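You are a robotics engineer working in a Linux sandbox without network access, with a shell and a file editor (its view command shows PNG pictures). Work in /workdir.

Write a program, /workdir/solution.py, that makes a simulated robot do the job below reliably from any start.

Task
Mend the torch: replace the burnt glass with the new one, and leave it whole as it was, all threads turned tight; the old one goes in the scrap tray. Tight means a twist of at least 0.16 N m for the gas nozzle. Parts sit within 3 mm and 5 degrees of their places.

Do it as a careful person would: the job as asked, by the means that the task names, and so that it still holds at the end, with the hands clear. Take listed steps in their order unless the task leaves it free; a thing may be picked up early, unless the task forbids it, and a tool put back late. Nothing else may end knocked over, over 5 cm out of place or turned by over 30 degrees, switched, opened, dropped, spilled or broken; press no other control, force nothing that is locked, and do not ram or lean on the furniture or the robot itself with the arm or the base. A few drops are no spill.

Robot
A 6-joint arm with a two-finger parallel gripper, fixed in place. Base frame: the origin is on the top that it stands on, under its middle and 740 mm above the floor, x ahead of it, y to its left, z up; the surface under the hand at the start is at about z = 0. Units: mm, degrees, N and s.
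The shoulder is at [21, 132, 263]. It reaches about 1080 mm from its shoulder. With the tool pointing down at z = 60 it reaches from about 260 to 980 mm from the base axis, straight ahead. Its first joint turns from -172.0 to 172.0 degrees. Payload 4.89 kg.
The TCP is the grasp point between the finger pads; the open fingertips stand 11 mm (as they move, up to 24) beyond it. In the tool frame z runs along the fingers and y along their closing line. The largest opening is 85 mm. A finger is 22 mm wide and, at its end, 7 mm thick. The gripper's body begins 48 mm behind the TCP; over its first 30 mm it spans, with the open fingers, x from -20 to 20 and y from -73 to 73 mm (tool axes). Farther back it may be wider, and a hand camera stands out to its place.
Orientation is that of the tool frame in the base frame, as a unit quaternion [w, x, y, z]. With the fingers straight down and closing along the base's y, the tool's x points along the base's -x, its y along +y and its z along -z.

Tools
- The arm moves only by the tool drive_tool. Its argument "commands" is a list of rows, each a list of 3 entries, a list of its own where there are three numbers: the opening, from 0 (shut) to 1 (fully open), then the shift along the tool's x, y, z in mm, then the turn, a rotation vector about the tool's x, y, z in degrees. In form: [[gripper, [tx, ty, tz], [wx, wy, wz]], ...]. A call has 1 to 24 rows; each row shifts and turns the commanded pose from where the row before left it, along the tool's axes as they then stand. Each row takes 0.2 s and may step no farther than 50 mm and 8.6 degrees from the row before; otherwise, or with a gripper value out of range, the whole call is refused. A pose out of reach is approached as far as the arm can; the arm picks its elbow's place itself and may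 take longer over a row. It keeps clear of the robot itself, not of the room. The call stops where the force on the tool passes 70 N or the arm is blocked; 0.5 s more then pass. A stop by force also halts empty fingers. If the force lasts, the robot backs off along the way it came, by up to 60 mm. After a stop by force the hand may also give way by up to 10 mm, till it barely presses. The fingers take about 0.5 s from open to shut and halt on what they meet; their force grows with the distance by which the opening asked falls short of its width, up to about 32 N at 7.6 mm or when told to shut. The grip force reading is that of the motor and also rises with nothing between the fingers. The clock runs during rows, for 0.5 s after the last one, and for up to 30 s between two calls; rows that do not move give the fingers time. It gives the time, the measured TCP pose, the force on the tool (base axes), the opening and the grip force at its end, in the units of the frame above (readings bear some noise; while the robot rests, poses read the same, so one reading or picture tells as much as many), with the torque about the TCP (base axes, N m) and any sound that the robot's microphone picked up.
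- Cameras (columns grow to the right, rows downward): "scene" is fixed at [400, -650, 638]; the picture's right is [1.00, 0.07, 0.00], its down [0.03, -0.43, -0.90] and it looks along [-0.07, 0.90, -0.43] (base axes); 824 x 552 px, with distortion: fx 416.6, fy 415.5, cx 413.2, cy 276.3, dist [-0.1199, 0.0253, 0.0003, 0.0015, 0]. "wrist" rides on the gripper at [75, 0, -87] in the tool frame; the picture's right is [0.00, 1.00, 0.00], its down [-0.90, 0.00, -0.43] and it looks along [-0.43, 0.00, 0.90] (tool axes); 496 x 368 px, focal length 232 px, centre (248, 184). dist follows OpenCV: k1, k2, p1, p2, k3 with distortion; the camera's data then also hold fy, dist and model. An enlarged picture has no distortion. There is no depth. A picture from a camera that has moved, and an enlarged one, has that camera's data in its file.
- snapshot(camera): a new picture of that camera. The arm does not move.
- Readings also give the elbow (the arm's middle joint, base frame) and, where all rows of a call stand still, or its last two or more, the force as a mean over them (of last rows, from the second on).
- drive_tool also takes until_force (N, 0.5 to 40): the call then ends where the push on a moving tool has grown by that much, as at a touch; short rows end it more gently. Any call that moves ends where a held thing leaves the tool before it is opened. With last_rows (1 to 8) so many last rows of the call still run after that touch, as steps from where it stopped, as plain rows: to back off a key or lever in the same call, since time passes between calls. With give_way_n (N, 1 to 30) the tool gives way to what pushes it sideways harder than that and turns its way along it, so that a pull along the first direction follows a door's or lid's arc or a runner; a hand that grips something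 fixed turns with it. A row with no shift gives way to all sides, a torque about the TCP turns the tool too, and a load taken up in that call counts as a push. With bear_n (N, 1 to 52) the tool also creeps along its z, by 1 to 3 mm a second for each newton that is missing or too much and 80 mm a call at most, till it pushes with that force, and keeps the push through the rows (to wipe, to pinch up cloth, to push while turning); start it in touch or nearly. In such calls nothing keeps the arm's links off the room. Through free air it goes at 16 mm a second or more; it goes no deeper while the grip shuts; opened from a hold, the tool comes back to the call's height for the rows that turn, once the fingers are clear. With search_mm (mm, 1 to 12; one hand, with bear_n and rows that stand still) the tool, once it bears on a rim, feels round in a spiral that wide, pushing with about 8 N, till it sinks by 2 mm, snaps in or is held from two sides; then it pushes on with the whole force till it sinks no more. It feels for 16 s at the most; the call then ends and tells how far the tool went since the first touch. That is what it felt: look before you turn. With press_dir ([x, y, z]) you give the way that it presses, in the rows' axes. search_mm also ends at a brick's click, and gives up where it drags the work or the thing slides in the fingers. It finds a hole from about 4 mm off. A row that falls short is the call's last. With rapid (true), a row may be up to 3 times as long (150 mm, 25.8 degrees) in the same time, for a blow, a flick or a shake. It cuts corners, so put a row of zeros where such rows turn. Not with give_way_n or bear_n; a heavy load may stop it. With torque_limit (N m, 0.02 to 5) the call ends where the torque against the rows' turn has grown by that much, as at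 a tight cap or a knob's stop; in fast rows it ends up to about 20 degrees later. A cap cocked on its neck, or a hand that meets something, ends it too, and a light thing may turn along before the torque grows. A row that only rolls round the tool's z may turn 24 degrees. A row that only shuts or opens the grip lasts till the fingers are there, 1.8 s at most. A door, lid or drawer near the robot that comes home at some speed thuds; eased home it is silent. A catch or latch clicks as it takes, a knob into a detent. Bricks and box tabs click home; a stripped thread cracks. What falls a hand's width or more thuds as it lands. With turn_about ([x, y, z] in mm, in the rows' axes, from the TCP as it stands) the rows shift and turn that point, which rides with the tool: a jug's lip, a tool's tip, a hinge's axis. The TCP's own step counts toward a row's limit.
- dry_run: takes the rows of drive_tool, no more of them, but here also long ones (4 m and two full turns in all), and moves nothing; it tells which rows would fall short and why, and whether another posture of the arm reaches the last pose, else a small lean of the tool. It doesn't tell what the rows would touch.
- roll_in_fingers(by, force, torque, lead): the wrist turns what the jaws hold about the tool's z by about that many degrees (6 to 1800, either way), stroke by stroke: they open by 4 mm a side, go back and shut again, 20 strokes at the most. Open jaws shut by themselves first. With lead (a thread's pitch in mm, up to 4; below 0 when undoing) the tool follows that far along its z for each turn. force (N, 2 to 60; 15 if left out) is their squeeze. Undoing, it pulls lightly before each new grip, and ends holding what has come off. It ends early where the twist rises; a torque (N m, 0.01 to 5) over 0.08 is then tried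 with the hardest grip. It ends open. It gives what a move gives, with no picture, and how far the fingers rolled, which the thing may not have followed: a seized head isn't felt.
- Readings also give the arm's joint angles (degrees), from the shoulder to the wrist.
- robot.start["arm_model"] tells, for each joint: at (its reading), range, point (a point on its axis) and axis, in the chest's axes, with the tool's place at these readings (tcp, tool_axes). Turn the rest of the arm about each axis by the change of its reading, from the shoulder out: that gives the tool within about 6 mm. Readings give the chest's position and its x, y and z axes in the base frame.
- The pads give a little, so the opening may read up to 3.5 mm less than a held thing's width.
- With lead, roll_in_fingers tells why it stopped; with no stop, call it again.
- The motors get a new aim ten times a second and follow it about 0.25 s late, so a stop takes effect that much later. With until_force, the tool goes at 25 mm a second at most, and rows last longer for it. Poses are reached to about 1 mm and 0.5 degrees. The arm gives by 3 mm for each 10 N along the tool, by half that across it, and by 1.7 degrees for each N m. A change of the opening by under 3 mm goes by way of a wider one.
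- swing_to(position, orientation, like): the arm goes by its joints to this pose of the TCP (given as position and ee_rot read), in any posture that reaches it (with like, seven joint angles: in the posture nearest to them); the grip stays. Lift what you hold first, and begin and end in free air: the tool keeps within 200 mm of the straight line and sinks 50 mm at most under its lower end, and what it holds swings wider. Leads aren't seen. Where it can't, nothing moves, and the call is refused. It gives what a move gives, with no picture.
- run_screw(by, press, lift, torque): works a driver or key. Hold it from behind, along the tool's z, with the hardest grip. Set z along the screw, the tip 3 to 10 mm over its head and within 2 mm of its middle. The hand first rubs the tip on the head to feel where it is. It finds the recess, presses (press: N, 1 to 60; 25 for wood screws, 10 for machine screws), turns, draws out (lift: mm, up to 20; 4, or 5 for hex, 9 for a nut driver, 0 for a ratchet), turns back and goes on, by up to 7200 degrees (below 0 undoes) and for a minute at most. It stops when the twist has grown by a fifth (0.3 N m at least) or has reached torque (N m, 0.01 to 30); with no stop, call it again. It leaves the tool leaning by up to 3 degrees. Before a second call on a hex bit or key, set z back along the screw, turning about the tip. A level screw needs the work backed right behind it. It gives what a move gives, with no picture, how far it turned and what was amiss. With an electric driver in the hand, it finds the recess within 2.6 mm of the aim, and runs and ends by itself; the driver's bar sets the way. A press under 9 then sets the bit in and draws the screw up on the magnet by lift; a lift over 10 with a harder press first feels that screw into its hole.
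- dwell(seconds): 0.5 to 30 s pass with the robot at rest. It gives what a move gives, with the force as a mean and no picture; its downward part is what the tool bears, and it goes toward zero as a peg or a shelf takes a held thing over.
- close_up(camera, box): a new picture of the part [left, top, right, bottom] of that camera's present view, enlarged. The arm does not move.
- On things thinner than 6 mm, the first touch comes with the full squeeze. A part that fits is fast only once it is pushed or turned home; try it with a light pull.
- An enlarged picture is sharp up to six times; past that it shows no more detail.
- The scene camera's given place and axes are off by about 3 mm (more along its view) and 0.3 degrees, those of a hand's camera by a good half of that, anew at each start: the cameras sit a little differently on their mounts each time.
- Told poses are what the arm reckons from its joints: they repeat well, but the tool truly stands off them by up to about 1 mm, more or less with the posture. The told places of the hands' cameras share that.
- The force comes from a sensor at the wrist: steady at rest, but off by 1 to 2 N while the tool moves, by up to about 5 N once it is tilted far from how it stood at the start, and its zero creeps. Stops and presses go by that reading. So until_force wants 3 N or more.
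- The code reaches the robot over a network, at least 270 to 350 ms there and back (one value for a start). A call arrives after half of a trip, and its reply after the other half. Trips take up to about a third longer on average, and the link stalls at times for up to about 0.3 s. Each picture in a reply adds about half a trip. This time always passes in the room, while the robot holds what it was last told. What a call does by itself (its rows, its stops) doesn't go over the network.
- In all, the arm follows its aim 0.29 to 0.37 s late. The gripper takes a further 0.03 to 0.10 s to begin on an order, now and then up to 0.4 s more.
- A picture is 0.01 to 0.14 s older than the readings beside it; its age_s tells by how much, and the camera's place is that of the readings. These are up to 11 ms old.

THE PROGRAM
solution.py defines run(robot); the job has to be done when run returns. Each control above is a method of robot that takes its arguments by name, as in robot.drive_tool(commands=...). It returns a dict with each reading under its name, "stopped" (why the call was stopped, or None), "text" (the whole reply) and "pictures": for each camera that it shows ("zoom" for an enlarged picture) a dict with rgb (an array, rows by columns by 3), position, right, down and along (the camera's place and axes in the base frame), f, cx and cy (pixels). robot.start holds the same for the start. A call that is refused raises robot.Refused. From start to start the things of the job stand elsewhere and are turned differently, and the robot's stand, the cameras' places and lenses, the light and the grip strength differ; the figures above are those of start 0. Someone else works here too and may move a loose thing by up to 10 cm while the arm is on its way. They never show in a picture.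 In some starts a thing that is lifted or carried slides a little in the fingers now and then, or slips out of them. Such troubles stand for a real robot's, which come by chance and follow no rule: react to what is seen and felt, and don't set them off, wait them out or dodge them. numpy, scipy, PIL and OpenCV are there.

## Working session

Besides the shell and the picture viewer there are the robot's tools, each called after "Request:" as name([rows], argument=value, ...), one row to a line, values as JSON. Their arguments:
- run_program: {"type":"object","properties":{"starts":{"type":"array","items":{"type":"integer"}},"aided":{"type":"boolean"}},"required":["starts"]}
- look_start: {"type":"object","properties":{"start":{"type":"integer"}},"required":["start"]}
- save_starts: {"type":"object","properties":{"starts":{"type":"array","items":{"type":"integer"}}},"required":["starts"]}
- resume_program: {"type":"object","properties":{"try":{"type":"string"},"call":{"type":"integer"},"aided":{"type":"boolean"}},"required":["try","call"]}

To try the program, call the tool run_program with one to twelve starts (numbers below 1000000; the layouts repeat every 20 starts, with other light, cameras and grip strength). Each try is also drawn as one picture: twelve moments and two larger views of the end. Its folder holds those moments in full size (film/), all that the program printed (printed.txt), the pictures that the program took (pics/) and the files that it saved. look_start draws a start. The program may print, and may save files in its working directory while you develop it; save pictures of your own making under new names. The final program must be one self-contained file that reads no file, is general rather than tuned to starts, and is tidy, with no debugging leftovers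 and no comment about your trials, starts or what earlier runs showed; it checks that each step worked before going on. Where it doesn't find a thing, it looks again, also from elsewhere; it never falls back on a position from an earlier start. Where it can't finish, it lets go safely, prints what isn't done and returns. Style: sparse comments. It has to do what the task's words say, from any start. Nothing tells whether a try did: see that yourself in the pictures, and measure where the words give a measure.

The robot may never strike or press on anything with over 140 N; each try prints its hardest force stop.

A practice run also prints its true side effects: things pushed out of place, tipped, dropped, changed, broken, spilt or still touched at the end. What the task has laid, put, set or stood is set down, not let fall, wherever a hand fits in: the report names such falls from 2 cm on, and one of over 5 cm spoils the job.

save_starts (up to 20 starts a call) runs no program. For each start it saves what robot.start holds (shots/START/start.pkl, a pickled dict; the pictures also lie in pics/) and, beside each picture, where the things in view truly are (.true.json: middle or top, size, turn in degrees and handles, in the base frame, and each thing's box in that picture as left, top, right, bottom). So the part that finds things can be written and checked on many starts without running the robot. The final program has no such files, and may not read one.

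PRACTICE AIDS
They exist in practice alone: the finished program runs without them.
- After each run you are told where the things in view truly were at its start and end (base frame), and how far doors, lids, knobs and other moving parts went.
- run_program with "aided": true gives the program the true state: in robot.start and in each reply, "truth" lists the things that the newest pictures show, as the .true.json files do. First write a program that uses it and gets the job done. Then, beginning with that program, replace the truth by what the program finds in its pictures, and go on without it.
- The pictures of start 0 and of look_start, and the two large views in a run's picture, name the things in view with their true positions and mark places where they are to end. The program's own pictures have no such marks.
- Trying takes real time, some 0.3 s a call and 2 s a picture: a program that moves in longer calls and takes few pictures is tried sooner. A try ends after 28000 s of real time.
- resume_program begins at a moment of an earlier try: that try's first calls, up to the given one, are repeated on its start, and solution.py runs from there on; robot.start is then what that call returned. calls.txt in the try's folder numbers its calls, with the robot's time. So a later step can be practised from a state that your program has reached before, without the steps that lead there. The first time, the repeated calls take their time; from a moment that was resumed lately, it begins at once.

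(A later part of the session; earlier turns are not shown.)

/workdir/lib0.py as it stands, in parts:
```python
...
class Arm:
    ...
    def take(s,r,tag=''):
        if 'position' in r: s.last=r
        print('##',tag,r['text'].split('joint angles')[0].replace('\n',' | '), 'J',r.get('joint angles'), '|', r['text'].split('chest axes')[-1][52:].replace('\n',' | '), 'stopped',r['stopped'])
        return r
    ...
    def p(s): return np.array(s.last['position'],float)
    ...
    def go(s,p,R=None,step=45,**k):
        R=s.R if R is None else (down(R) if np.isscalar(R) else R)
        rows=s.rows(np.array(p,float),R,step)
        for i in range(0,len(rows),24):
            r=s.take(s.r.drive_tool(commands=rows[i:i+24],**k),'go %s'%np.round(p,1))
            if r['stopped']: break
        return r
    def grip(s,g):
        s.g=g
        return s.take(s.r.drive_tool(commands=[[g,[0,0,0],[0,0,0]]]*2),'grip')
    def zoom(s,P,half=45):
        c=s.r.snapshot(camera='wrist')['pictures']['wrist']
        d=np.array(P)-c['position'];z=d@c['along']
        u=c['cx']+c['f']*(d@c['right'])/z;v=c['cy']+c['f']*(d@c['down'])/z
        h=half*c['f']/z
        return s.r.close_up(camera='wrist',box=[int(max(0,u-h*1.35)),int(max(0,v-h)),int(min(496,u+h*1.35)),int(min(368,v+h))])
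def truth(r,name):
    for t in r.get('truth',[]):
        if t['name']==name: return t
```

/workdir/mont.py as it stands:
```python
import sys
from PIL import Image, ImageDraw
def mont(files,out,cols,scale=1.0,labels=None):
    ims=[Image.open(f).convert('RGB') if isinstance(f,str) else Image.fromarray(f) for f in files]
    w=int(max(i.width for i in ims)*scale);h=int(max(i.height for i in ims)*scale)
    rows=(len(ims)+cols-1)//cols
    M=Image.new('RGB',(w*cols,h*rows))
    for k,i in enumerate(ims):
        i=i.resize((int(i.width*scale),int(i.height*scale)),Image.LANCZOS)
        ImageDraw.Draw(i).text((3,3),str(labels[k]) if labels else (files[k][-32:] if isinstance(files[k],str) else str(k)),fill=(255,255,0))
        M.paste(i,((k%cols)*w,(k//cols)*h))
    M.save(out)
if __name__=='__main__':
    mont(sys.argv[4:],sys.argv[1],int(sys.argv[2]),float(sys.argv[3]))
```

View /workdir/v/a.png

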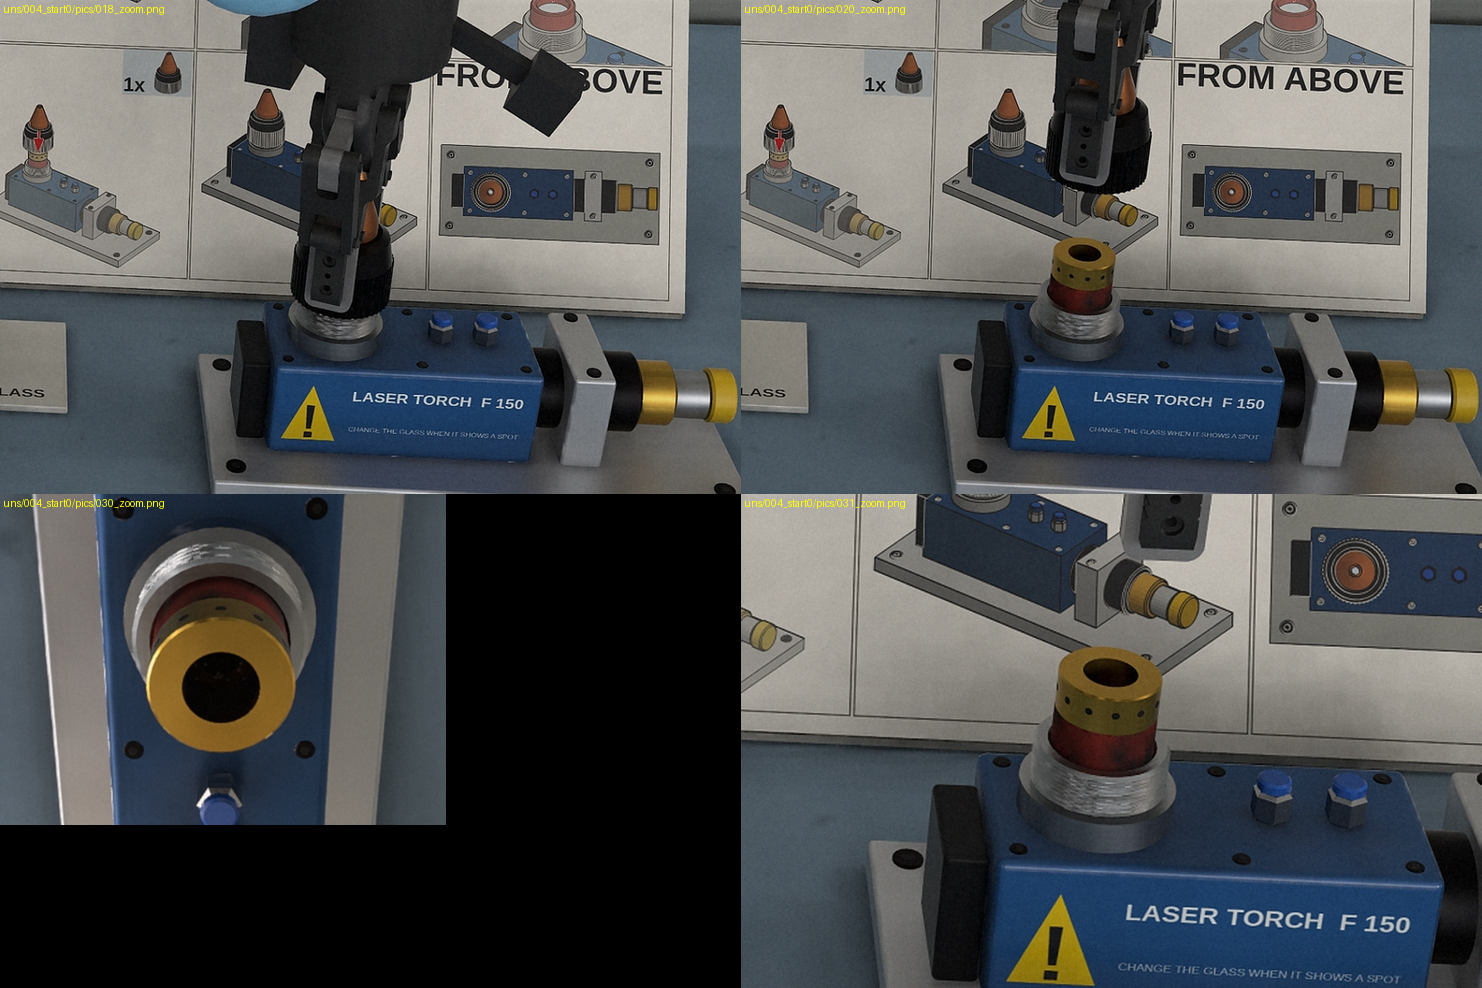

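```bash
cd /workdir; cat runs/004_start0/calls.txt | tail -5; cat lib0.py > solution.py; cat >> solution.py <<'E'
def T(r,*names):
    for n in names: print('   ',truth(r,n))
def run(robot):
    a=Arm(robot)
    a.go([480,60,190],0)
    a.go([480,60,45],0)
    for g in (1,0.75,0.57,0.47,0.35,0.0):
        a.grip(g)
        a.go([480,60,0],0,until_force=4)
        a.go([480,60,32],0)
    a.grip(0.55)
    a.go([480,60,190],0)
    a.go([570,205,190],0)
    a.go([570,205,125],0,until_force=5)
    a.grip(0)
    a.zoom([570,205,100],35)
    robot.close_up(camera='scene',box=[480,300,540,360])
    r=a.go([570,205,190],0,step=10); T(r,'brass gas ring','burnt glass')
    a.zoom([570,205,170],35)
    a.zoom([570,205,95],35)
    robot.close_up(camera='scene',box=[480,280,540,360])
    a.go([480,60,190],0)
    a.go([480,60,45],0)
    r=a.go([480,60,15],0,until_force=4); T(r,'brass gas ring')
    a.grip(.55)
    a.go([480,60,90],0)
    a.zoom([480,60,10],35)
    a.go([480,60,190],0)
    a.go([570,205,170],0)
    a.zoom([570,205,95],35)
    a.go([570,205,114],0,until_force=5)
    a.grip(0)
    a.zoom([570,205,95],35)
    r=a.go([570,205,170],0,step=10); T(r,'burnt glass')
    a.zoom([570,205,150],35)
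    a.zoom([570,205,88],35)
    robot.close_up(camera='scene',box=[480,280,540,360])
E
```

```text
20 142.9 s drive_tool
21 144.7 s drive_tool
22 145.1 s snapshot
23 145.6 s close_up
24 146.0 s close_up
```

Request:
resume_program(try="004_start0", call=21, aided=true)

```text
start 0: the program ran to its end; ended at 220 s after 55 calls; force stops 0; side effects: lh burnt is still touched; picture: runs/005_start0/film.png
truly, at the start (base frame, mm): new glass middle [322.0, 162.0, 9.0], turned -28.0 degrees; gas nozzle middle [570.0, 205.0, 116.0], turned 0.0 degrees; scrap top [928.0, 248.0, 4.0], turned -28.0 degrees; leaflet middle [577.0, 426.0, 133.0], turned 0.0 degrees
truly, at the end (base frame, mm): new glass middle [322.0, 162.0, 9.0], turned -28.0 degrees; brass gas ring middle [480.0, 60.0, 9.0], turned -1.0 degrees; gas nozzle middle [569.0, 60.0, 36.0], turned 2.0 degrees; burnt glass middle [570.0, 204.0, 148.0], turned 0.0 degrees; scrap top [928.0, 248.0, 4.0], turned -28.0 degrees; leaflet middle [577.0, 426.0, 133.0], turned 0.0 degrees; scrap tray middle [928.0, 248.0, 13.0], turned -28.0 degrees
e commanded pose now lies on the row's line, as far along as the tool got stopped stopped in row 1: the force on the tool changed by as much as was asked; the commanded pose now lies on the row's line, as far along as the tool got
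    {'name': 'brass gas ring', 'centre': [480.0, 60.0, 9.0], 'size': [30.0, 30.0, 18.0], 'yaw': -1.0, 'tilt': 0, 'foot_top_z': [0.0, 18.0]}
## grip time: 202.0 | position: [479.9, 59.8, 30.8] | ee_rot: [0.0, 0.003, 1.0, 0.0] | wrist_force: [0.2, 0.4, -0.2] | mean force: [0.15, 0.37, -0.1] | wrist_torque: [-0.06, 0.05, 0.0] | gripper_width: 46.8 | grip_force: 0.1 |  J [-10.3, 25.6, 0.0, 136.8, 162.3, 90.0, -9.9] | ] stopped None
## go [480  60  90] time: 203.4 | position: [480.1, 59.6, 90.4] | ee_rot: [0.001, -0.001, 1.0, 0.0] | wrist_force: [0.1, 0.0, -0.6] | wrist_torque: [-0.01, 0.05, -0.02] | gripper_width: 47.2 | grip_force: 0.1 |  J [-10.3, 14.9, 0.0, 135.6, 150.6, 90.0, -10.4] | ] stopped None
## go [480  60 190] time: 206.1 | position: [480.2, 59.6, 189.4] | ee_rot: [-0.002, -0.001, 1.0, -0.001] | wrist_force: [0.2, 0.1, -0.5] | wrist_torque: [-0.02, 0.05, -0.03] | gripper_width: 47.2 | grip_force: 0.2 |  J [-10.3, 0.9, 0.0, 129.9, 130.6, 90.1, -10.4] | ] stopped None
## go [570 205 170] time: 207.9 | position: [570.2, 205.5, 170.3] | ee_rot: [-0.002, -0.001, 1.0, -0.001] | wrist_force: [0.0, 0.5, -0.4] | wrist_torque: [-0.08, 0.01, 0.0] | gripper_width: 46.8 | grip_force: 0.1 |  J [7.9, 18.6, 0.0, 111.7, 130.0, 90.1, 7.8] | 0, 1.0]] stopped None
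## go [570 205 114] time: 212.2 | position: [570.4, 205.5, 113.8] | ee_rot: [0.003, -0.001, 1.0, 0.001] | wrist_force: [0.1, 0.1, -0.1] | wrist_torque: [-0.03, 0.03, 0.01] | gripper_width: 46.8 | grip_force: 0.1 |  J [7.8, 24.2, 0.0, 114.6, 139.2, 90.0, 7.7] | ] stopped None
## grip time: 213.8 | position: [570.3, 205.5, 113.8] | ee_rot: [0.003, -0.001, 1.0, 0.001] | wrist_force: [0.2, 0.2, -0.1] | mean force: [0.14, 0.23, -0.11] | wrist_torque: [-0.04, 0.04, 0.01] | gripper_width: 30.0 | grip_force: 31.2 |  J [7.8, 24.2, 0.0, 114.7, 139.2, 90.0, 7.7] | ] stopped None
## go [570 205 170] time: 217.1 | position: [570.1, 204.6, 170.5] | ee_rot: [-0.001, 0.003, 1.0, 0.001] | wrist_force: [0.2, 0.3, -0.8] | wrist_torque: [-0.05, 0.05, -0.01] | gripper_width: 30.0 | grip_force: 31.9 |  J [7.7, 18.5, 0.0, 111.8, 130.2, 89.9, 8.1] | ] stopped None
    {'name': 'burnt glass', 'centre': [570.0, 204.0, 148.0], 'size': [30.0, 30.0, 18.0], 'yaw': 0.0, 'tilt': 0, 'foot_top_z': [139.0, 157.0]}
```

```bash
cd /workdir; cat > pr.sh <<'E'
sed -e 's/| ee_rot: \[[^]]*\]//; s/| wrist_torque: \[[^]]*\]//; s/J \[[^]]*\]//; s/; the commanded pose now.*//; s/wrist_force/F/; s/gripper_width/w/; s/position/p/; s/| 0, 1.0\]\]//; s/| mean force: \[[^]]*\]//' $1 | cut -c1-${2:-200}
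E
bash pr.sh runs/005_start0/printed.txt | head -36;  python3 mont.py v/a.png 4 0.8 $(ls runs/005_start0/pics/*zoom.png | tail -12)
```

```text
## go [480  60 190] time: 146.6 | p: [479.0, 60.5, 189.2]  | F: [0.3, 0.1, 0.0]  | w: 85.2 | grip_force: 0.0 |   | ] stopped None
## go [480  60  45] time: 148.4 | p: [479.8, 59.4, 45.3]  | F: [0.3, 0.0, -0.1]  | w: 85.2 | grip_force: 0.0 |   | ] stopped None
## grip time: 149.8 | p: [479.6, 59.4, 45.2]  | F: [0.3, 0.1, 0.0]   | w: 85.2 | grip_force: 0.2 |   | ] stopped None
## go [480  60   0] time: 152.5 | p: [479.9, 60.0, 10.8]  | F: [-0.1, 0.9, 0.8]  | w: 85.2 | grip_force: 0.2 |   | ] | stopped in row 2: the force on the tool changed by as much as was asked
## go [480  60  32] time: 153.7 | p: [479.6, 59.6, 31.6]  | F: [0.0, 0.1, -0.5]  | w: 85.2 | grip_force: 0.1 |   | ] stopped None
## grip time: 155.3 | p: [479.7, 59.6, 31.5]  | F: [-0.1, 0.3, -0.6]   | w: 64.4 | grip_force: 0.1 |   | ] stopped None
## go [480  60   0] time: 157.3 | p: [480.4, 59.7, 17.0]  | F: [-0.1, -0.1, -0.2]  | w: 78.4 | grip_force: 0.1 |   | ] | stopped in row 1: the force on the tool changed by as much as was asked
## go [480  60  32] time: 158.5 | p: [480.0, 60.6, 32.4]  | F: [-0.2, 0.2, -0.2]  | w: 64.0 | grip_force: 0.0 |   | ] stopped None
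## grip time: 160.1 | p: [480.2, 60.5, 32.5]  | F: [0.0, 0.2, -0.5]   | w: 49.2 | grip_force: 0.1 |   | ] stopped None
## go [480  60   0] time: 161.9 | p: [479.7, 60.6, 21.1]  | F: [-0.2, 1.1, 1.3]  | w: 48.8 | grip_force: 0.0 |   | ] | stopped in row 1: the force on the tool changed by as much as was asked
## go [480  60  32] time: 163.1 | p: [480.1, 59.6, 31.6]  | F: [0.2, 0.2, -0.4]  | w: 49.2 | grip_force: 0.1 |   | ] stopped None
## grip time: 164.8 | p: [480.1, 59.6, 31.6]  | F: [0.2, 0.1, -0.4]   | w: 40.0 | grip_force: 0.1 |   | ] stopped None
## go [480  60   0] time: 166.4 | p: [480.0, 59.7, 22.5]  | F: [0.0, 0.9, 0.9]  | w: 40.0 | grip_force: 0.0 |   | ] | stopped in row 1: the force on the tool changed by as much as was asked
## go [480  60  32] time: 167.7 | p: [479.9, 60.4, 31.6]  | F: [0.0, 0.2, -0.7]  | w: 40.0 | grip_force: 0.0 |   | ] stopped None
## grip time: 169.3 | p: [480.0, 60.5, 31.7]  | F: [0.1, 0.0, -0.3]   | w: 30.0 | grip_force: 0.0 |   | ] stopped None
## go [480  60   0] time: 170.9 | p: [480.0, 59.6, 23.5]  | F: [0.0, 0.7, 1.2]  | w: 30.0 | grip_force: 0.1 |   | ] | stopped in row 1: the force on the tool changed by as much as was asked
## go [480  60  32] time: 172.2 | p: [479.7, 60.1, 31.3]  | F: [0.1, 0.4, -0.7]  | w: 30.0 | grip_force: 0.2 |   | ] stopped None
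## grip time: 173.8 | p: [479.9, 60.0, 31.3]  | F: [0.1, 0.3, -0.6]   | w: 0.0 | grip_force: 25.4 |   | ] stopped None
## go [480  60   0] time: 175.5 | p: [480.4, 60.0, 23.9]  | F: [0.4, 0.5, 1.0]  | w: 0.0 | grip_force: 25.4 |   | ] | stopped in row 1: the force on the tool changed by as much as was asked
## go [480  60  32] time: 176.7 | p: [480.0, 60.2, 31.3]  | F: [0.2, 0.3, -0.4]  | w: 0.0 | grip_force: 25.3 |   | ] stopped None
## grip time: 178.5 | p: [480.2, 60.2, 31.4]  | F: [0.1, 0.0, -0.3]   | w: 46.4 | grip_force: 0.1 |   | ] stopped None
## go [480  60 190] time: 180.3 | p: [479.2, 59.6, 189.9]  | F: [0.4, 0.3, -0.3]  | w: 46.8 | grip_force: 0.1 |   | ] stopped None
## go [570 205 190] time: 182.4 | p: [571.4, 204.4, 189.6]  | F: [0.0, -0.2, -0.3]  | w: 46.4 | grip_force: 0.2 |    stopped None
## go [570 205 125] time: 186.0 | p: [569.6, 205.3, 125.8]  | F: [0.3, -0.1, 0.0]  | w: 46.4 | grip_force: 0.1 |   | ] stopped None
## grip time: 188.3 | p: [569.9, 205.3, 125.6]  | F: [0.3, 0.0, 0.0]   | w: 30.0 | grip_force: 32.0 |   | ] stopped None
## go [570 205 190] time: 192.3 | p: [569.2, 205.3, 189.4]  | F: [0.3, 0.0, -1.1]  | w: 30.0 | grip_force: 31.7 |   | ] stopped None
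    {'name': 'brass gas ring', 'centre': [570.0, 205.0, 167.0], 'size': [30.0, 30.0, 18.0], 'yaw': 0.0, 'tilt': 0, 'foot_top_z': [158.0, 176.0]}
    {'name': 'burnt glass', 'centre': [570.0, 205.0, 91.0], 'size': [30.0, 30.0, 18.0], 'yaw': 0.0, 'tilt': 0, 'foot_top_z': [82.0, 100.0]}
## go [480  60 190] time: 196.6 | p: [479.9, 60.9, 190.0]  | F: [0.4, 0.4, -0.4]  | w: 30.0 | grip_force: 31.9 |   | ] stopped None
## go [480  60  45] time: 198.5 | p: [480.1, 59.5, 45.8]  | F: [0.0, 0.1, -0.6]  | w: 30.0 | grip_force: 31.5 |   | ] stopped None
## go [480  60  15] time: 200.4 | p: [480.0, 59.8, 30.9]  | F: [0.6, 0.4, 0.4]  | w: 30.0 | grip_force: 31.3 |   | ] | stopped in row 1: the force on the tool changed by as much as was asked
    {'name': 'brass gas ring', 'centre': [480.0, 60.0, 9.0], 'size': [30.0, 30.0, 18.0], 'yaw': -1.0, 'tilt': 0, 'foot_top_z': [0.0, 18.0]}
## grip time: 202.0 | p: [479.9, 59.8, 30.8]  | F: [0.2, 0.4, -0.2]   | w: 46.8 | grip_force: 0.1 |   | ] stopped None
## go [480  60  90] time: 203.4 | p: [480.1, 59.6, 90.4]  | F: [0.1, 0.0, -0.6]  | w: 47.2 | grip_force: 0.1 |   | ] stopped None
## go [480  60 190] time: 206.1 | p: [480.2, 59.6, 189.4]  | F: [0.2, 0.1, -0.5]  | w: 47.2 | grip_force: 0.2 |   | ] stopped None
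## go [570 205 170] time: 207.9 | p: [570.2, 205.5, 170.3]  | F: [0.0, 0.5, -0.4]  | w: 46.8 | grip_force: 0.1 |    stopped None
```

View /workdir/v/a.png

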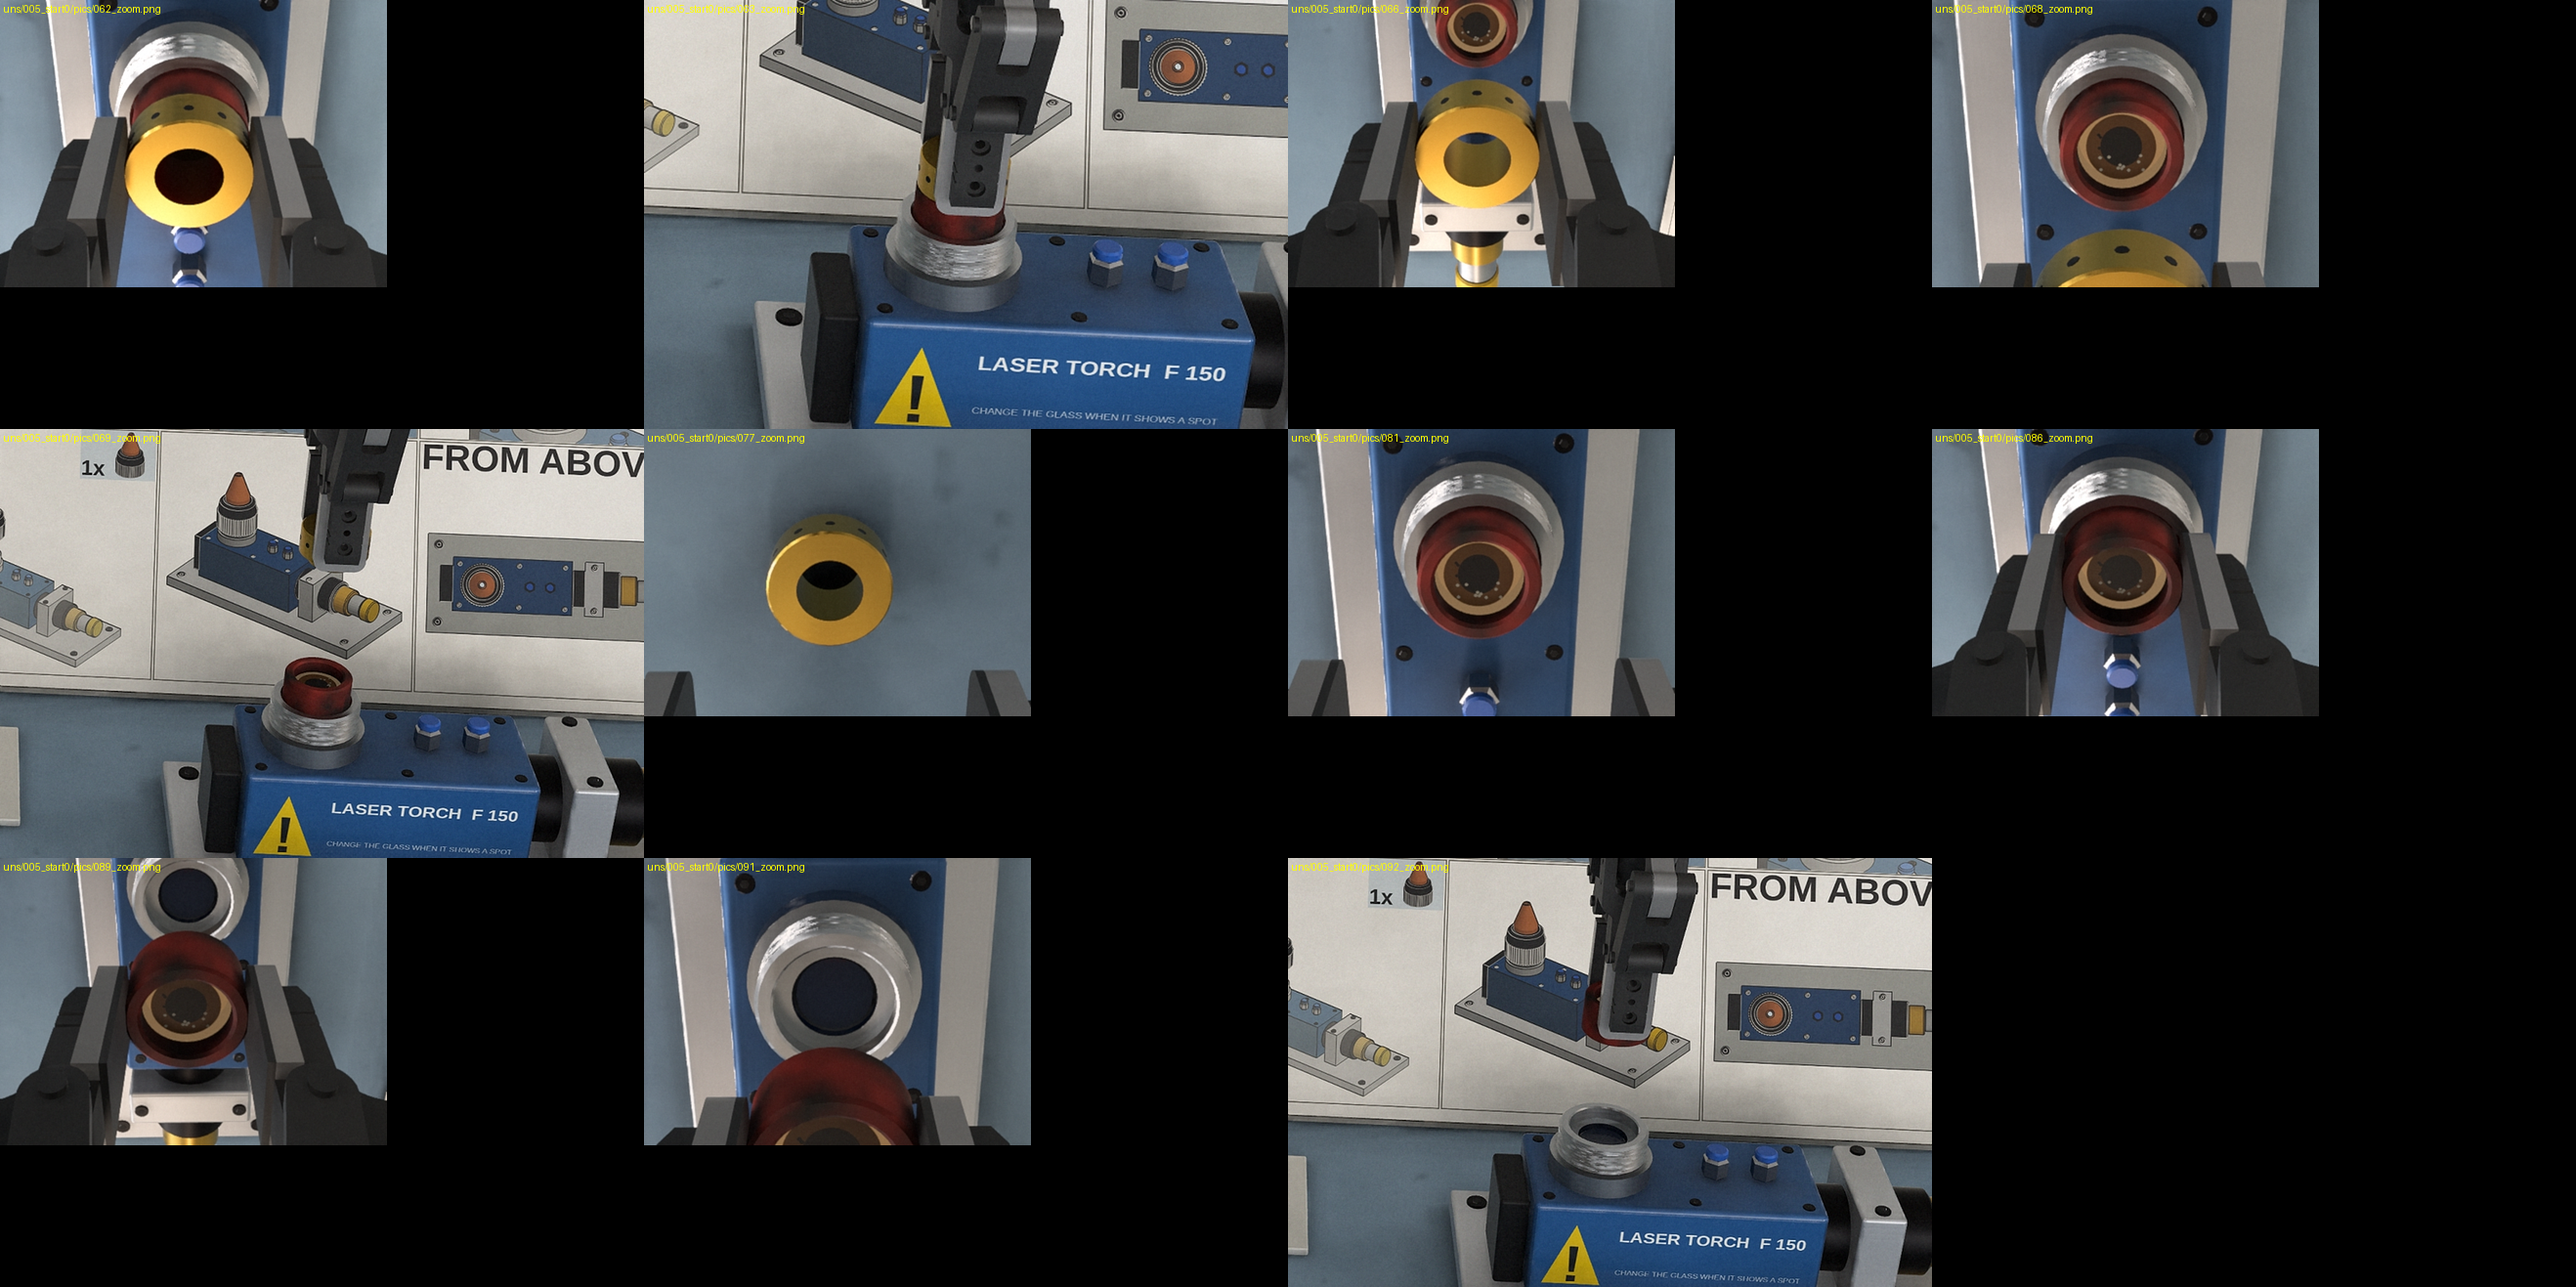

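```bash
cd /workdir; cat lib0.py > solution.py; cat >> solution.py <<'E'
def T(r,*names):
    for n in names: print('   ',truth(r,n))
def fine(a,p,yaw):
    for k in range(4):
        a.go(p,yaw)
        if np.linalg.norm(a.p[:2]-p[:2])<0.25: break
def run(robot):
    a=Arm(robot); a.g=0
    a.go([928,248,170],0)
    a.zoom([928,248,10],90)
    a.go([928,248,55],0)
    r=a.go([928,248,25],0,until_force=4); T(r,'burnt glass')
    a.grip(.55)
    a.go([928,248,170],0)
    a.zoom([928,248,10],90)
    a.go([322,162,190],0)
    a.go([322,162,90],0)
    a.zoom([322,162,10],35)
    fine(a,[322,162,33],0)
    a.grip(0)
    r=a.go([322,162,170],0); T(r,'new glass')
    a.zoom([322,162,150],35)
    a.go([570,205,170],0)
    fine(a,[570,205,126],0)
    a.zoom([570,205,100],35)
    r=a.go([570,205,108],0,until_force=6); T(r,'new glass')
    a.grip(.55)
    r=a.go([570,205,170],0); T(r,'new glass')
    a.zoom([570,205,100],35)
    a.go([480,60,170],0)
    fine(a,[480,60,31],0)
    a.grip(0)
    a.go([480,60,170],0)
    a.go([570,205,170],0)
    fine(a,[570,205,136],0)
    r=a.go([570,205,118],0,until_force=6); T(r,'brass gas ring')
    a.grip(.55)
    r=a.go([570,205,190],0); T(r,'new glass','brass gas ring')
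    a.grip(.85)
    a.go([569,60,190],0)
    a.go([569,60,120],0)
    a.zoom([569,60,40],50)
    fine(a,[569,60,29],0)
    a.grip(0)
    a.go([569,60,190],0)
    a.go([570,205,190],0)
    fine(a,[570,205,150],0)
    r=a.go([570,205,105],0,until_force=6); T(r,'gas nozzle')
    for k in range(4):
        r=a.take(robot.roll_in_fingers(by=1800,lead=1.5,force=30,torque=0.3),'roll'); T(r,'gas nozzle')
        if r['stopped']: break
    robot.close_up(camera='scene',box=[480,280,540,360])
E
```

```text
(no output)
```

Request:
resume_program(try="005_start0", call=76, aided=true)

```text
start 0: the program ran to its end; ended at 399 s after 64 calls; force stops 0; side effects: none; picture: runs/006_start0/film.png
truly, at the start (base frame, mm): new glass middle [322.0, 162.0, 9.0], turned -28.0 degrees; gas nozzle middle [570.0, 205.0, 116.0], turned 0.0 degrees; scrap top [928.0, 248.0, 4.0], turned -28.0 degrees; leaflet middle [577.0, 426.0, 133.0], turned 0.0 degrees
truly, at the end (base frame, mm): gas nozzle middle [570.0, 205.0, 116.0], turned 4.0 degrees; burnt glass middle [928.0, 248.0, 13.0], turned 0.0 degrees; scrap top [928.0, 248.0, 4.0], turned -28.0 degrees; leaflet middle [577.0, 426.0, 133.0], turned 0.0 degrees; scrap tray middle [928.0, 248.0, 13.0], turned -28.0 degrees
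 | wrist_force: [0.1, 0.4, -1.1] | wrist_torque: [-0.05, 0.04, 0.0] | gripper_width: 48.4 | grip_force: 32.2 |  J [7.8, 20.5, 0.0, 112.8, 133.1, 90.0, 7.9] | ] stopped None
## go [570 205 150] time: 302.6 | position: [570.4, 205.3, 150.7] | ee_rot: [0.003, -0.003, 1.0, 0.0] | wrist_force: [0.3, 0.5, -1.0] | wrist_torque: [-0.06, 0.06, 0.0] | gripper_width: 48.4 | grip_force: 32.0 |  J [7.8, 20.3, 0.0, 113.1, 133.7, 90.0, 7.4] | ] stopped None
## go [570 205 150] time: 303.9 | position: [569.5, 204.4, 149.1] | ee_rot: [-0.002, 0.001, 1.0, 0.0] | wrist_force: [0.4, 0.2, -1.0] | wrist_torque: [-0.03, 0.07, 0.0] | gripper_width: 48.4 | grip_force: 31.7 |  J [7.7, 20.5, 0.0, 113.0, 133.2, 90.0, 7.8] | ] stopped None
## go [570 205 105] time: 306.6 | position: [569.9, 205.5, 114.5] | ee_rot: [-0.002, 0.001, 1.0, 0.0] | wrist_force: [0.5, 0.3, 0.9] | wrist_torque: [-0.03, 0.06, 0.0] | gripper_width: 48.4 | grip_force: 31.4 |  J [7.8, 24.2, 0.0, 114.4, 138.3, 90.0, 7.9] | ] | stopped in row 1: the force on the tool changed by as much as was asked; the commanded pose now lies on the row's line, as far along as the tool got stopped stopped in row 1: the force on the tool changed by as much as was asked; the commanded pose now lies on the row's line, as far along as the tool got
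    {'name': 'gas nozzle', 'centre': [570.0, 205.0, 121.0], 'size': [48.0, 48.0, 72.0], 'yaw': 2.0, 'tilt': 0, 'foot_top_z': [85.0, 157.0]}
## roll time: 374.8 | position: [570.8, 205.4, 110.1] | ee_rot: [0.001, 0.938, 0.348, 0.002] | wrist_force: [-0.1, 0.5, 0.0] | mean force: [0.08, 0.27, 0.04] | wrist_torque: [-0.06, -0.01, 0.01] | gripper_width: 71.6 | grip_force: 0.1 |  J [7.8, 24.7, 0.0, 114.7, 139.6, 90.0, 147.1] | ] | fingers rolled: 1040.0 | strokes: 7 stopped None
    {'name': 'gas nozzle', 'centre': [570.0, 205.0, 116.0], 'size': [48.0, 48.0, 72.0], 'yaw': 42.0, 'tilt': 0, 'foot_top_z': [80.0, 152.0]}
## roll time: 398.7 | position: [570.7, 205.6, 110.4] | ee_rot: [0.005, -0.486, 0.874, -0.003] | wrist_force: [-0.3, 0.4, 0.1] | mean force: [-0.21, 0.44, 0.17] | wrist_torque: [-0.05, -0.02, -0.01] | gripper_width: 72.4 | grip_force: 0.1 |  J [8.0, 24.6, 0.0, 114.9, 140.2, 90.2, -50.1] | ] | fingers rolled: 28.0 | strokes: 2 | stopped: the twist at the wrist rose to the torque asked for stopped the twist at the wrist rose to the torque asked for
    {'name': 'gas nozzle', 'centre': [570.0, 205.0, 116.0], 'size': [48.0, 48.0, 72.0], 'yaw': 4.0, 'tilt': 0, 'foot_top_z': [80.0, 152.0]}
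```

```bash
cd /workdir; bash pr.sh runs/006_start0/printed.txt 170| sed 's/## //; s/| grip_force.*\] |/|/; s/| grip_force.*stopped None//';  python3 mont.py v/a.png 4 0.7 $(ls runs/006_start0/pics/*zoom.png | tail -8)
```

```text
go [928 248 170] time: 222.5 | p: [927.6, 248.3, 168.4]  | F: [0.2, 0.2, -0.9]  | w: 30.0 
go [928 248  55] time: 225.3 | p: [927.8, 248.4, 56.0]  | F: [0.4, -0.2, -0.1]  | w: 30.0 
go [928 248  25] time: 227.4 | p: [928.2, 248.5, 35.4]  | F: [0.7, 0.4, 1.2]  | w: 30.0 | stopped in row 1: the force on the tool changed by
    {'name': 'burnt glass', 'centre': [928.0, 248.0, 13.0], 'size': [30.0, 30.0, 18.0], 'yaw': 0.0, 'tilt': 0, 'foot_top_z': [4.0, 22.0]}
grip time: 229.1 | p: [928.0, 248.5, 35.4]  | F: [0.3, 0.2, 0.0]   | w: 46.8 
go [928 248 170] time: 230.9 | p: [928.1, 246.6, 169.8]  | F: [0.2, 0.1, -0.5]  | w: 46.8 
go [322 162 190] time: 236.0 | p: [321.5, 161.3, 187.3]  | F: [0.6, 0.0, -0.3]  | w: 46.8 
go [322 162  90] time: 237.7 | p: [321.7, 161.5, 91.6]  | F: [0.1, 0.2, 0.2]  | w: 46.8 
go [322 162  33] time: 240.3 | p: [322.2, 162.5, 32.2]  | F: [0.2, 0.4, -0.2]  | w: 46.8 
go [322 162  33] time: 241.5 | p: [322.3, 162.5, 33.4]  | F: [0.5, 0.1, 0.0]  | w: 46.8 
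go [322 162  33] time: 242.7 | p: [322.2, 161.3, 33.2]  | F: [0.4, 0.2, -0.2]  | w: 46.8 
go [322 162  33] time: 243.9 | p: [322.2, 162.4, 32.2]  | F: [0.2, 0.2, 0.0]  | w: 46.8 
grip time: 246.3 | p: [322.0, 162.5, 32.9]  | F: [0.2, 0.1, -0.3]   | w: 30.0 
go [322 162 170] time: 248.1 | p: [321.1, 161.5, 169.9]  | F: [0.2, 0.3, -0.6]  | w: 30.0 
    {'name': 'new glass', 'centre': [321.0, 161.0, 146.0], 'size': [30.0, 30.0, 18.0], 'yaw': -28.0, 'tilt': 0, 'foot_top_z': [137.0, 155.0]}
go [570 205 170] time: 251.5 | p: [570.6, 205.3, 171.4]  | F: [-0.1, 0.3, -0.2]  | w: 30.0 
go [570 205 126] time: 252.9 | p: [569.7, 205.0, 126.4]  | F: [0.2, 0.0, -0.2]  | w: 30.0 
go [570 205 126] time: 254.2 | p: [569.9, 205.0, 125.3]  | F: [0.3, 0.1, -0.2]  | w: 30.0 
go [570 205 108] time: 256.9 | p: [570.1, 205.2, 114.5]  | F: [0.6, 0.1, 0.9]  | w: 30.0 | stopped in row 1: the force on the tool changed b
    {'name': 'new glass', 'centre': [570.0, 205.0, 91.0], 'size': [30.0, 30.0, 18.0], 'yaw': -28.0, 'tilt': 0, 'foot_top_z': [82.0, 100.0]}
grip time: 258.5 | p: [570.0, 205.2, 114.5]  | F: [0.4, 0.2, 0.1]   | w: 46.8 
go [570 205 170] time: 259.9 | p: [570.6, 205.1, 169.7]  | F: [0.3, 0.3, -0.4]  | w: 46.8 
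    {'name': 'new glass', 'centre': [570.0, 205.0, 91.0], 'size': [30.0, 30.0, 18.0], 'yaw': -28.0, 'tilt': 0, 'foot_top_z': [82.0, 100.0]}
go [480  60 170] time: 262.8 | p: [479.2, 59.6, 170.0]  | F: [0.4, 0.0, -0.4]  | w: 46.8 
go [480  60  31] time: 264.6 | p: [479.3, 59.4, 30.7]  | F: [0.2, 0.1, 0.1]  | w: 46.8 
go [480  60  31] time: 265.8 | p: [480.3, 60.5, 30.7]  | F: [-0.1, 0.0, 0.2]  | w: 46.8 
go [480  60  31] time: 267.1 | p: [480.5, 59.7, 31.5]  | F: [0.1, -0.1, 0.0]  | w: 46.8 
go [480  60  31] time: 268.3 | p: [480.6, 59.8, 31.4]  | F: [0.0, 0.1, -0.1]  | w: 46.8 
grip time: 270.6 | p: [480.0, 59.7, 31.4]  | F: [0.4, 0.2, 0.2]   | w: 30.0 
go [480  60 170] time: 272.4 | p: [479.5, 60.5, 169.5]  | F: [-0.1, 0.2, -1.0]  | w: 30.0 
go [570 205 170] time: 274.3 | p: [568.9, 205.4, 169.5]  | F: [0.2, 0.1, -0.8]  | w: 30.0 
go [570 205 136] time: 275.5 | p: [570.9, 205.4, 136.3]  | F: [0.3, -0.1, -0.9]  | w: 30.0 
go [570 205 136] time: 276.7 | p: [569.9, 205.0, 135.9]  | F: [0.4, 0.0, -0.7]  | w: 30.0 
go [570 205 118] time: 278.4 | p: [569.8, 204.6, 125.5]  | F: [0.5, 0.4, 1.0]  | w: 30.0 | stopped in row 1: the force on the tool changed b
    {'name': 'brass gas ring', 'centre': [570.0, 204.0, 103.0], 'size': [30.0, 30.0, 18.0], 'yaw': -1.0, 'tilt': 0, 'foot_top_z': [94.0, 112.0]}
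grip time: 280.1 | p: [569.8, 204.6, 125.5]  | F: [0.0, 0.3, 0.2]   | w: 46.8 
go [570 205 190] time: 281.7 | p: [570.1, 204.4, 190.4]  | F: [0.1, 0.1, -0.3]  | w: 47.2 
    {'name': 'new glass', 'centre': [570.0, 204.0, 91.0], 'size': [30.0, 30.0, 18.0], 'yaw': -28.0, 'tilt': 0, 'foot_top_z': [82.0, 100.0]}
    {'name': 'brass gas ring', 'centre': [570.0, 204.0, 103.0], 'size': [30.0, 30.0, 18.0], 'yaw': -1.0, 'tilt': 0, 'foot_top_z': [95.0, 112.0]}
grip time: 283.3 | p: [570.2, 204.4, 190.4]  | F: [0.0, 0.3, -0.4]   | w: 72.8 
go [569  60 190] time: 285.1 | p: [569.2, 60.4, 189.9]  | F: [0.4, 0.3, 0.2]  | w: 73.2 
go [569  60 120] time: 286.6 | p: [569.3, 59.7, 120.6]  | F: [0.4, 0.2, -0.3]  | w: 72.8 
go [569  60  29] time: 289.3 | p: [569.5, 60.3, 28.7]  | F: [0.1, 0.5, -0.1]  | w: 72.8 
go [569  60  29] time: 290.5 | p: [569.3, 60.1, 28.8]  | F: [0.1, 0.7, 0.0]  | w: 73.2 
go [569  60  29] time: 291.8 | p: [569.3, 60.2, 28.8]  | F: [0.5, 0.4, 0.2]  | w: 73.2 
go [569  60  29] time: 293.0 | p: [568.2, 60.1, 29.8]  | F: [0.3, 0.5, 0.0]  | w: 73.2 
grip time: 295.3 | p: [568.2, 60.2, 30.0]  | F: [0.1, 0.4, -0.2]   | w: 48.4 
go [569  60 190] time: 297.1 | p: [569.1, 58.9, 189.4]  | F: [-0.1, 0.2, -1.4]  | w: 48.4 
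go [570 205 190] time: 298.9 | p: [569.9, 205.2, 189.2]  | F: [0.2, 0.0, -1.3]  | w: 48.4 
go [570 205 150] time: 300.2 | p: [570.5, 204.6, 150.3]  | F: [0.5, 0.5, -1.3]  | w: 48.4 
go [570 205 150] time: 301.4 | p: [570.2, 205.3, 150.1]  | F: [0.1, 0.4, -1.1]  | w: 48.4 
go [570 205 150] time: 302.6 | p: [570.4, 205.3, 150.7]  | F: [0.3, 0.5, -1.0]  | w: 48.4 
go [570 205 150] time: 303.9 | p: [569.5, 204.4, 149.1]  | F: [0.4, 0.2, -1.0]  | w: 48.4 
go [570 205 105] time: 306.6 | p: [569.9, 205.5, 114.5]  | F: [0.5, 0.3, 0.9]  | w: 48.4 | stopped in row 1: the force on the tool changed b
    {'name': 'gas nozzle', 'centre': [570.0, 205.0, 121.0], 'size': [48.0, 48.0, 72.0], 'yaw': 2.0, 'tilt': 0, 'foot_top_z': [85.0, 157.0]}
roll time: 374.8 | p: [570.8, 205.4, 110.1]  | F: [-0.1, 0.5, 0.0]   | w: 71.6 | fingers rolled: 1040.0 | strokes: 7 stopped None
    {'name': 'gas nozzle', 'centre': [570.0, 205.0, 116.0], 'size': [48.0, 48.0, 72.0], 'yaw': 42.0, 'tilt': 0, 'foot_top_z': [80.0, 152.0]}
roll time: 398.7 | p: [570.7, 205.6, 110.4]  | F: [-0.3, 0.4, 0.1]   | w: 72.4 | fingers rolled: 28.0 | strokes: 2 | stopped: the twist at th
    {'name': 'gas nozzle', 'centre': [570.0, 205.0, 116.0], 'size': [48.0, 48.0, 72.0], 'yaw': 4.0, 'tilt': 0, 'foot_top_z': [80.0, 152.0]}
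```

View /workdir/v/a.png

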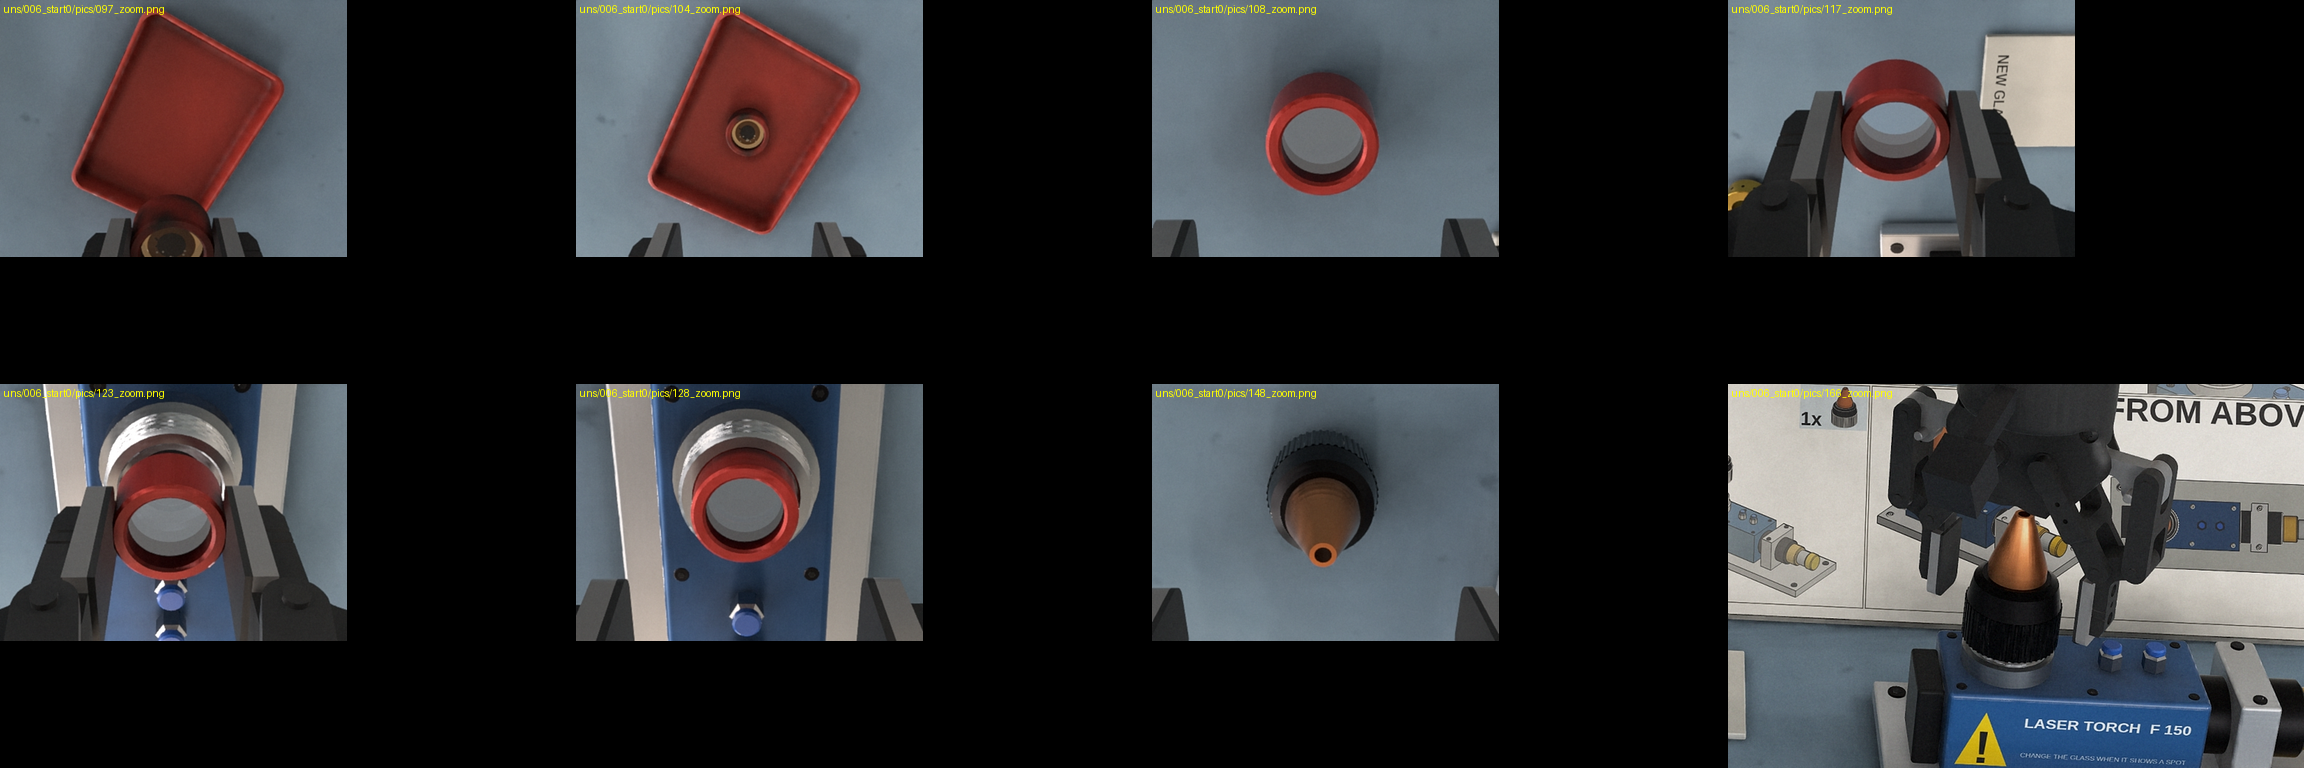

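```bash
cd /workdir; tail -3 runs/006_start0/calls.txt; cat lib0.py > solution.py; cat >> solution.py <<'E'
def run(robot):
    def step(g,w):
        r=robot.drive_tool(commands=[[g,[0,0,0],[0,0,w]]]+[[g,[0,0,0],[0,0,0]]]*2)
        t=truth(r,'gas nozzle')
        print('J7 %.1f tz %.2f F %s yaw %s z %s'%(r['joint angles'][6],r['wrist_torque'][2],r['wrist_force'],t['yaw'],t['centre'][2]),r['stopped'],[k for k in r if 'sound' in k and r[k]] and r['text'][-100:])
        return r
    step(0,0);step(0,0)
    for k in range(10): step(0,-3)
    for k in range(25):
        r=step(0,3)
        if abs(r['wrist_torque'][2])>0.9: break
    for k in range(6): step(0,-3)
E
```

```text
138 374.8 s roll_in_fingers
139 398.7 s roll_in_fingers
140 399.1 s close_up
```

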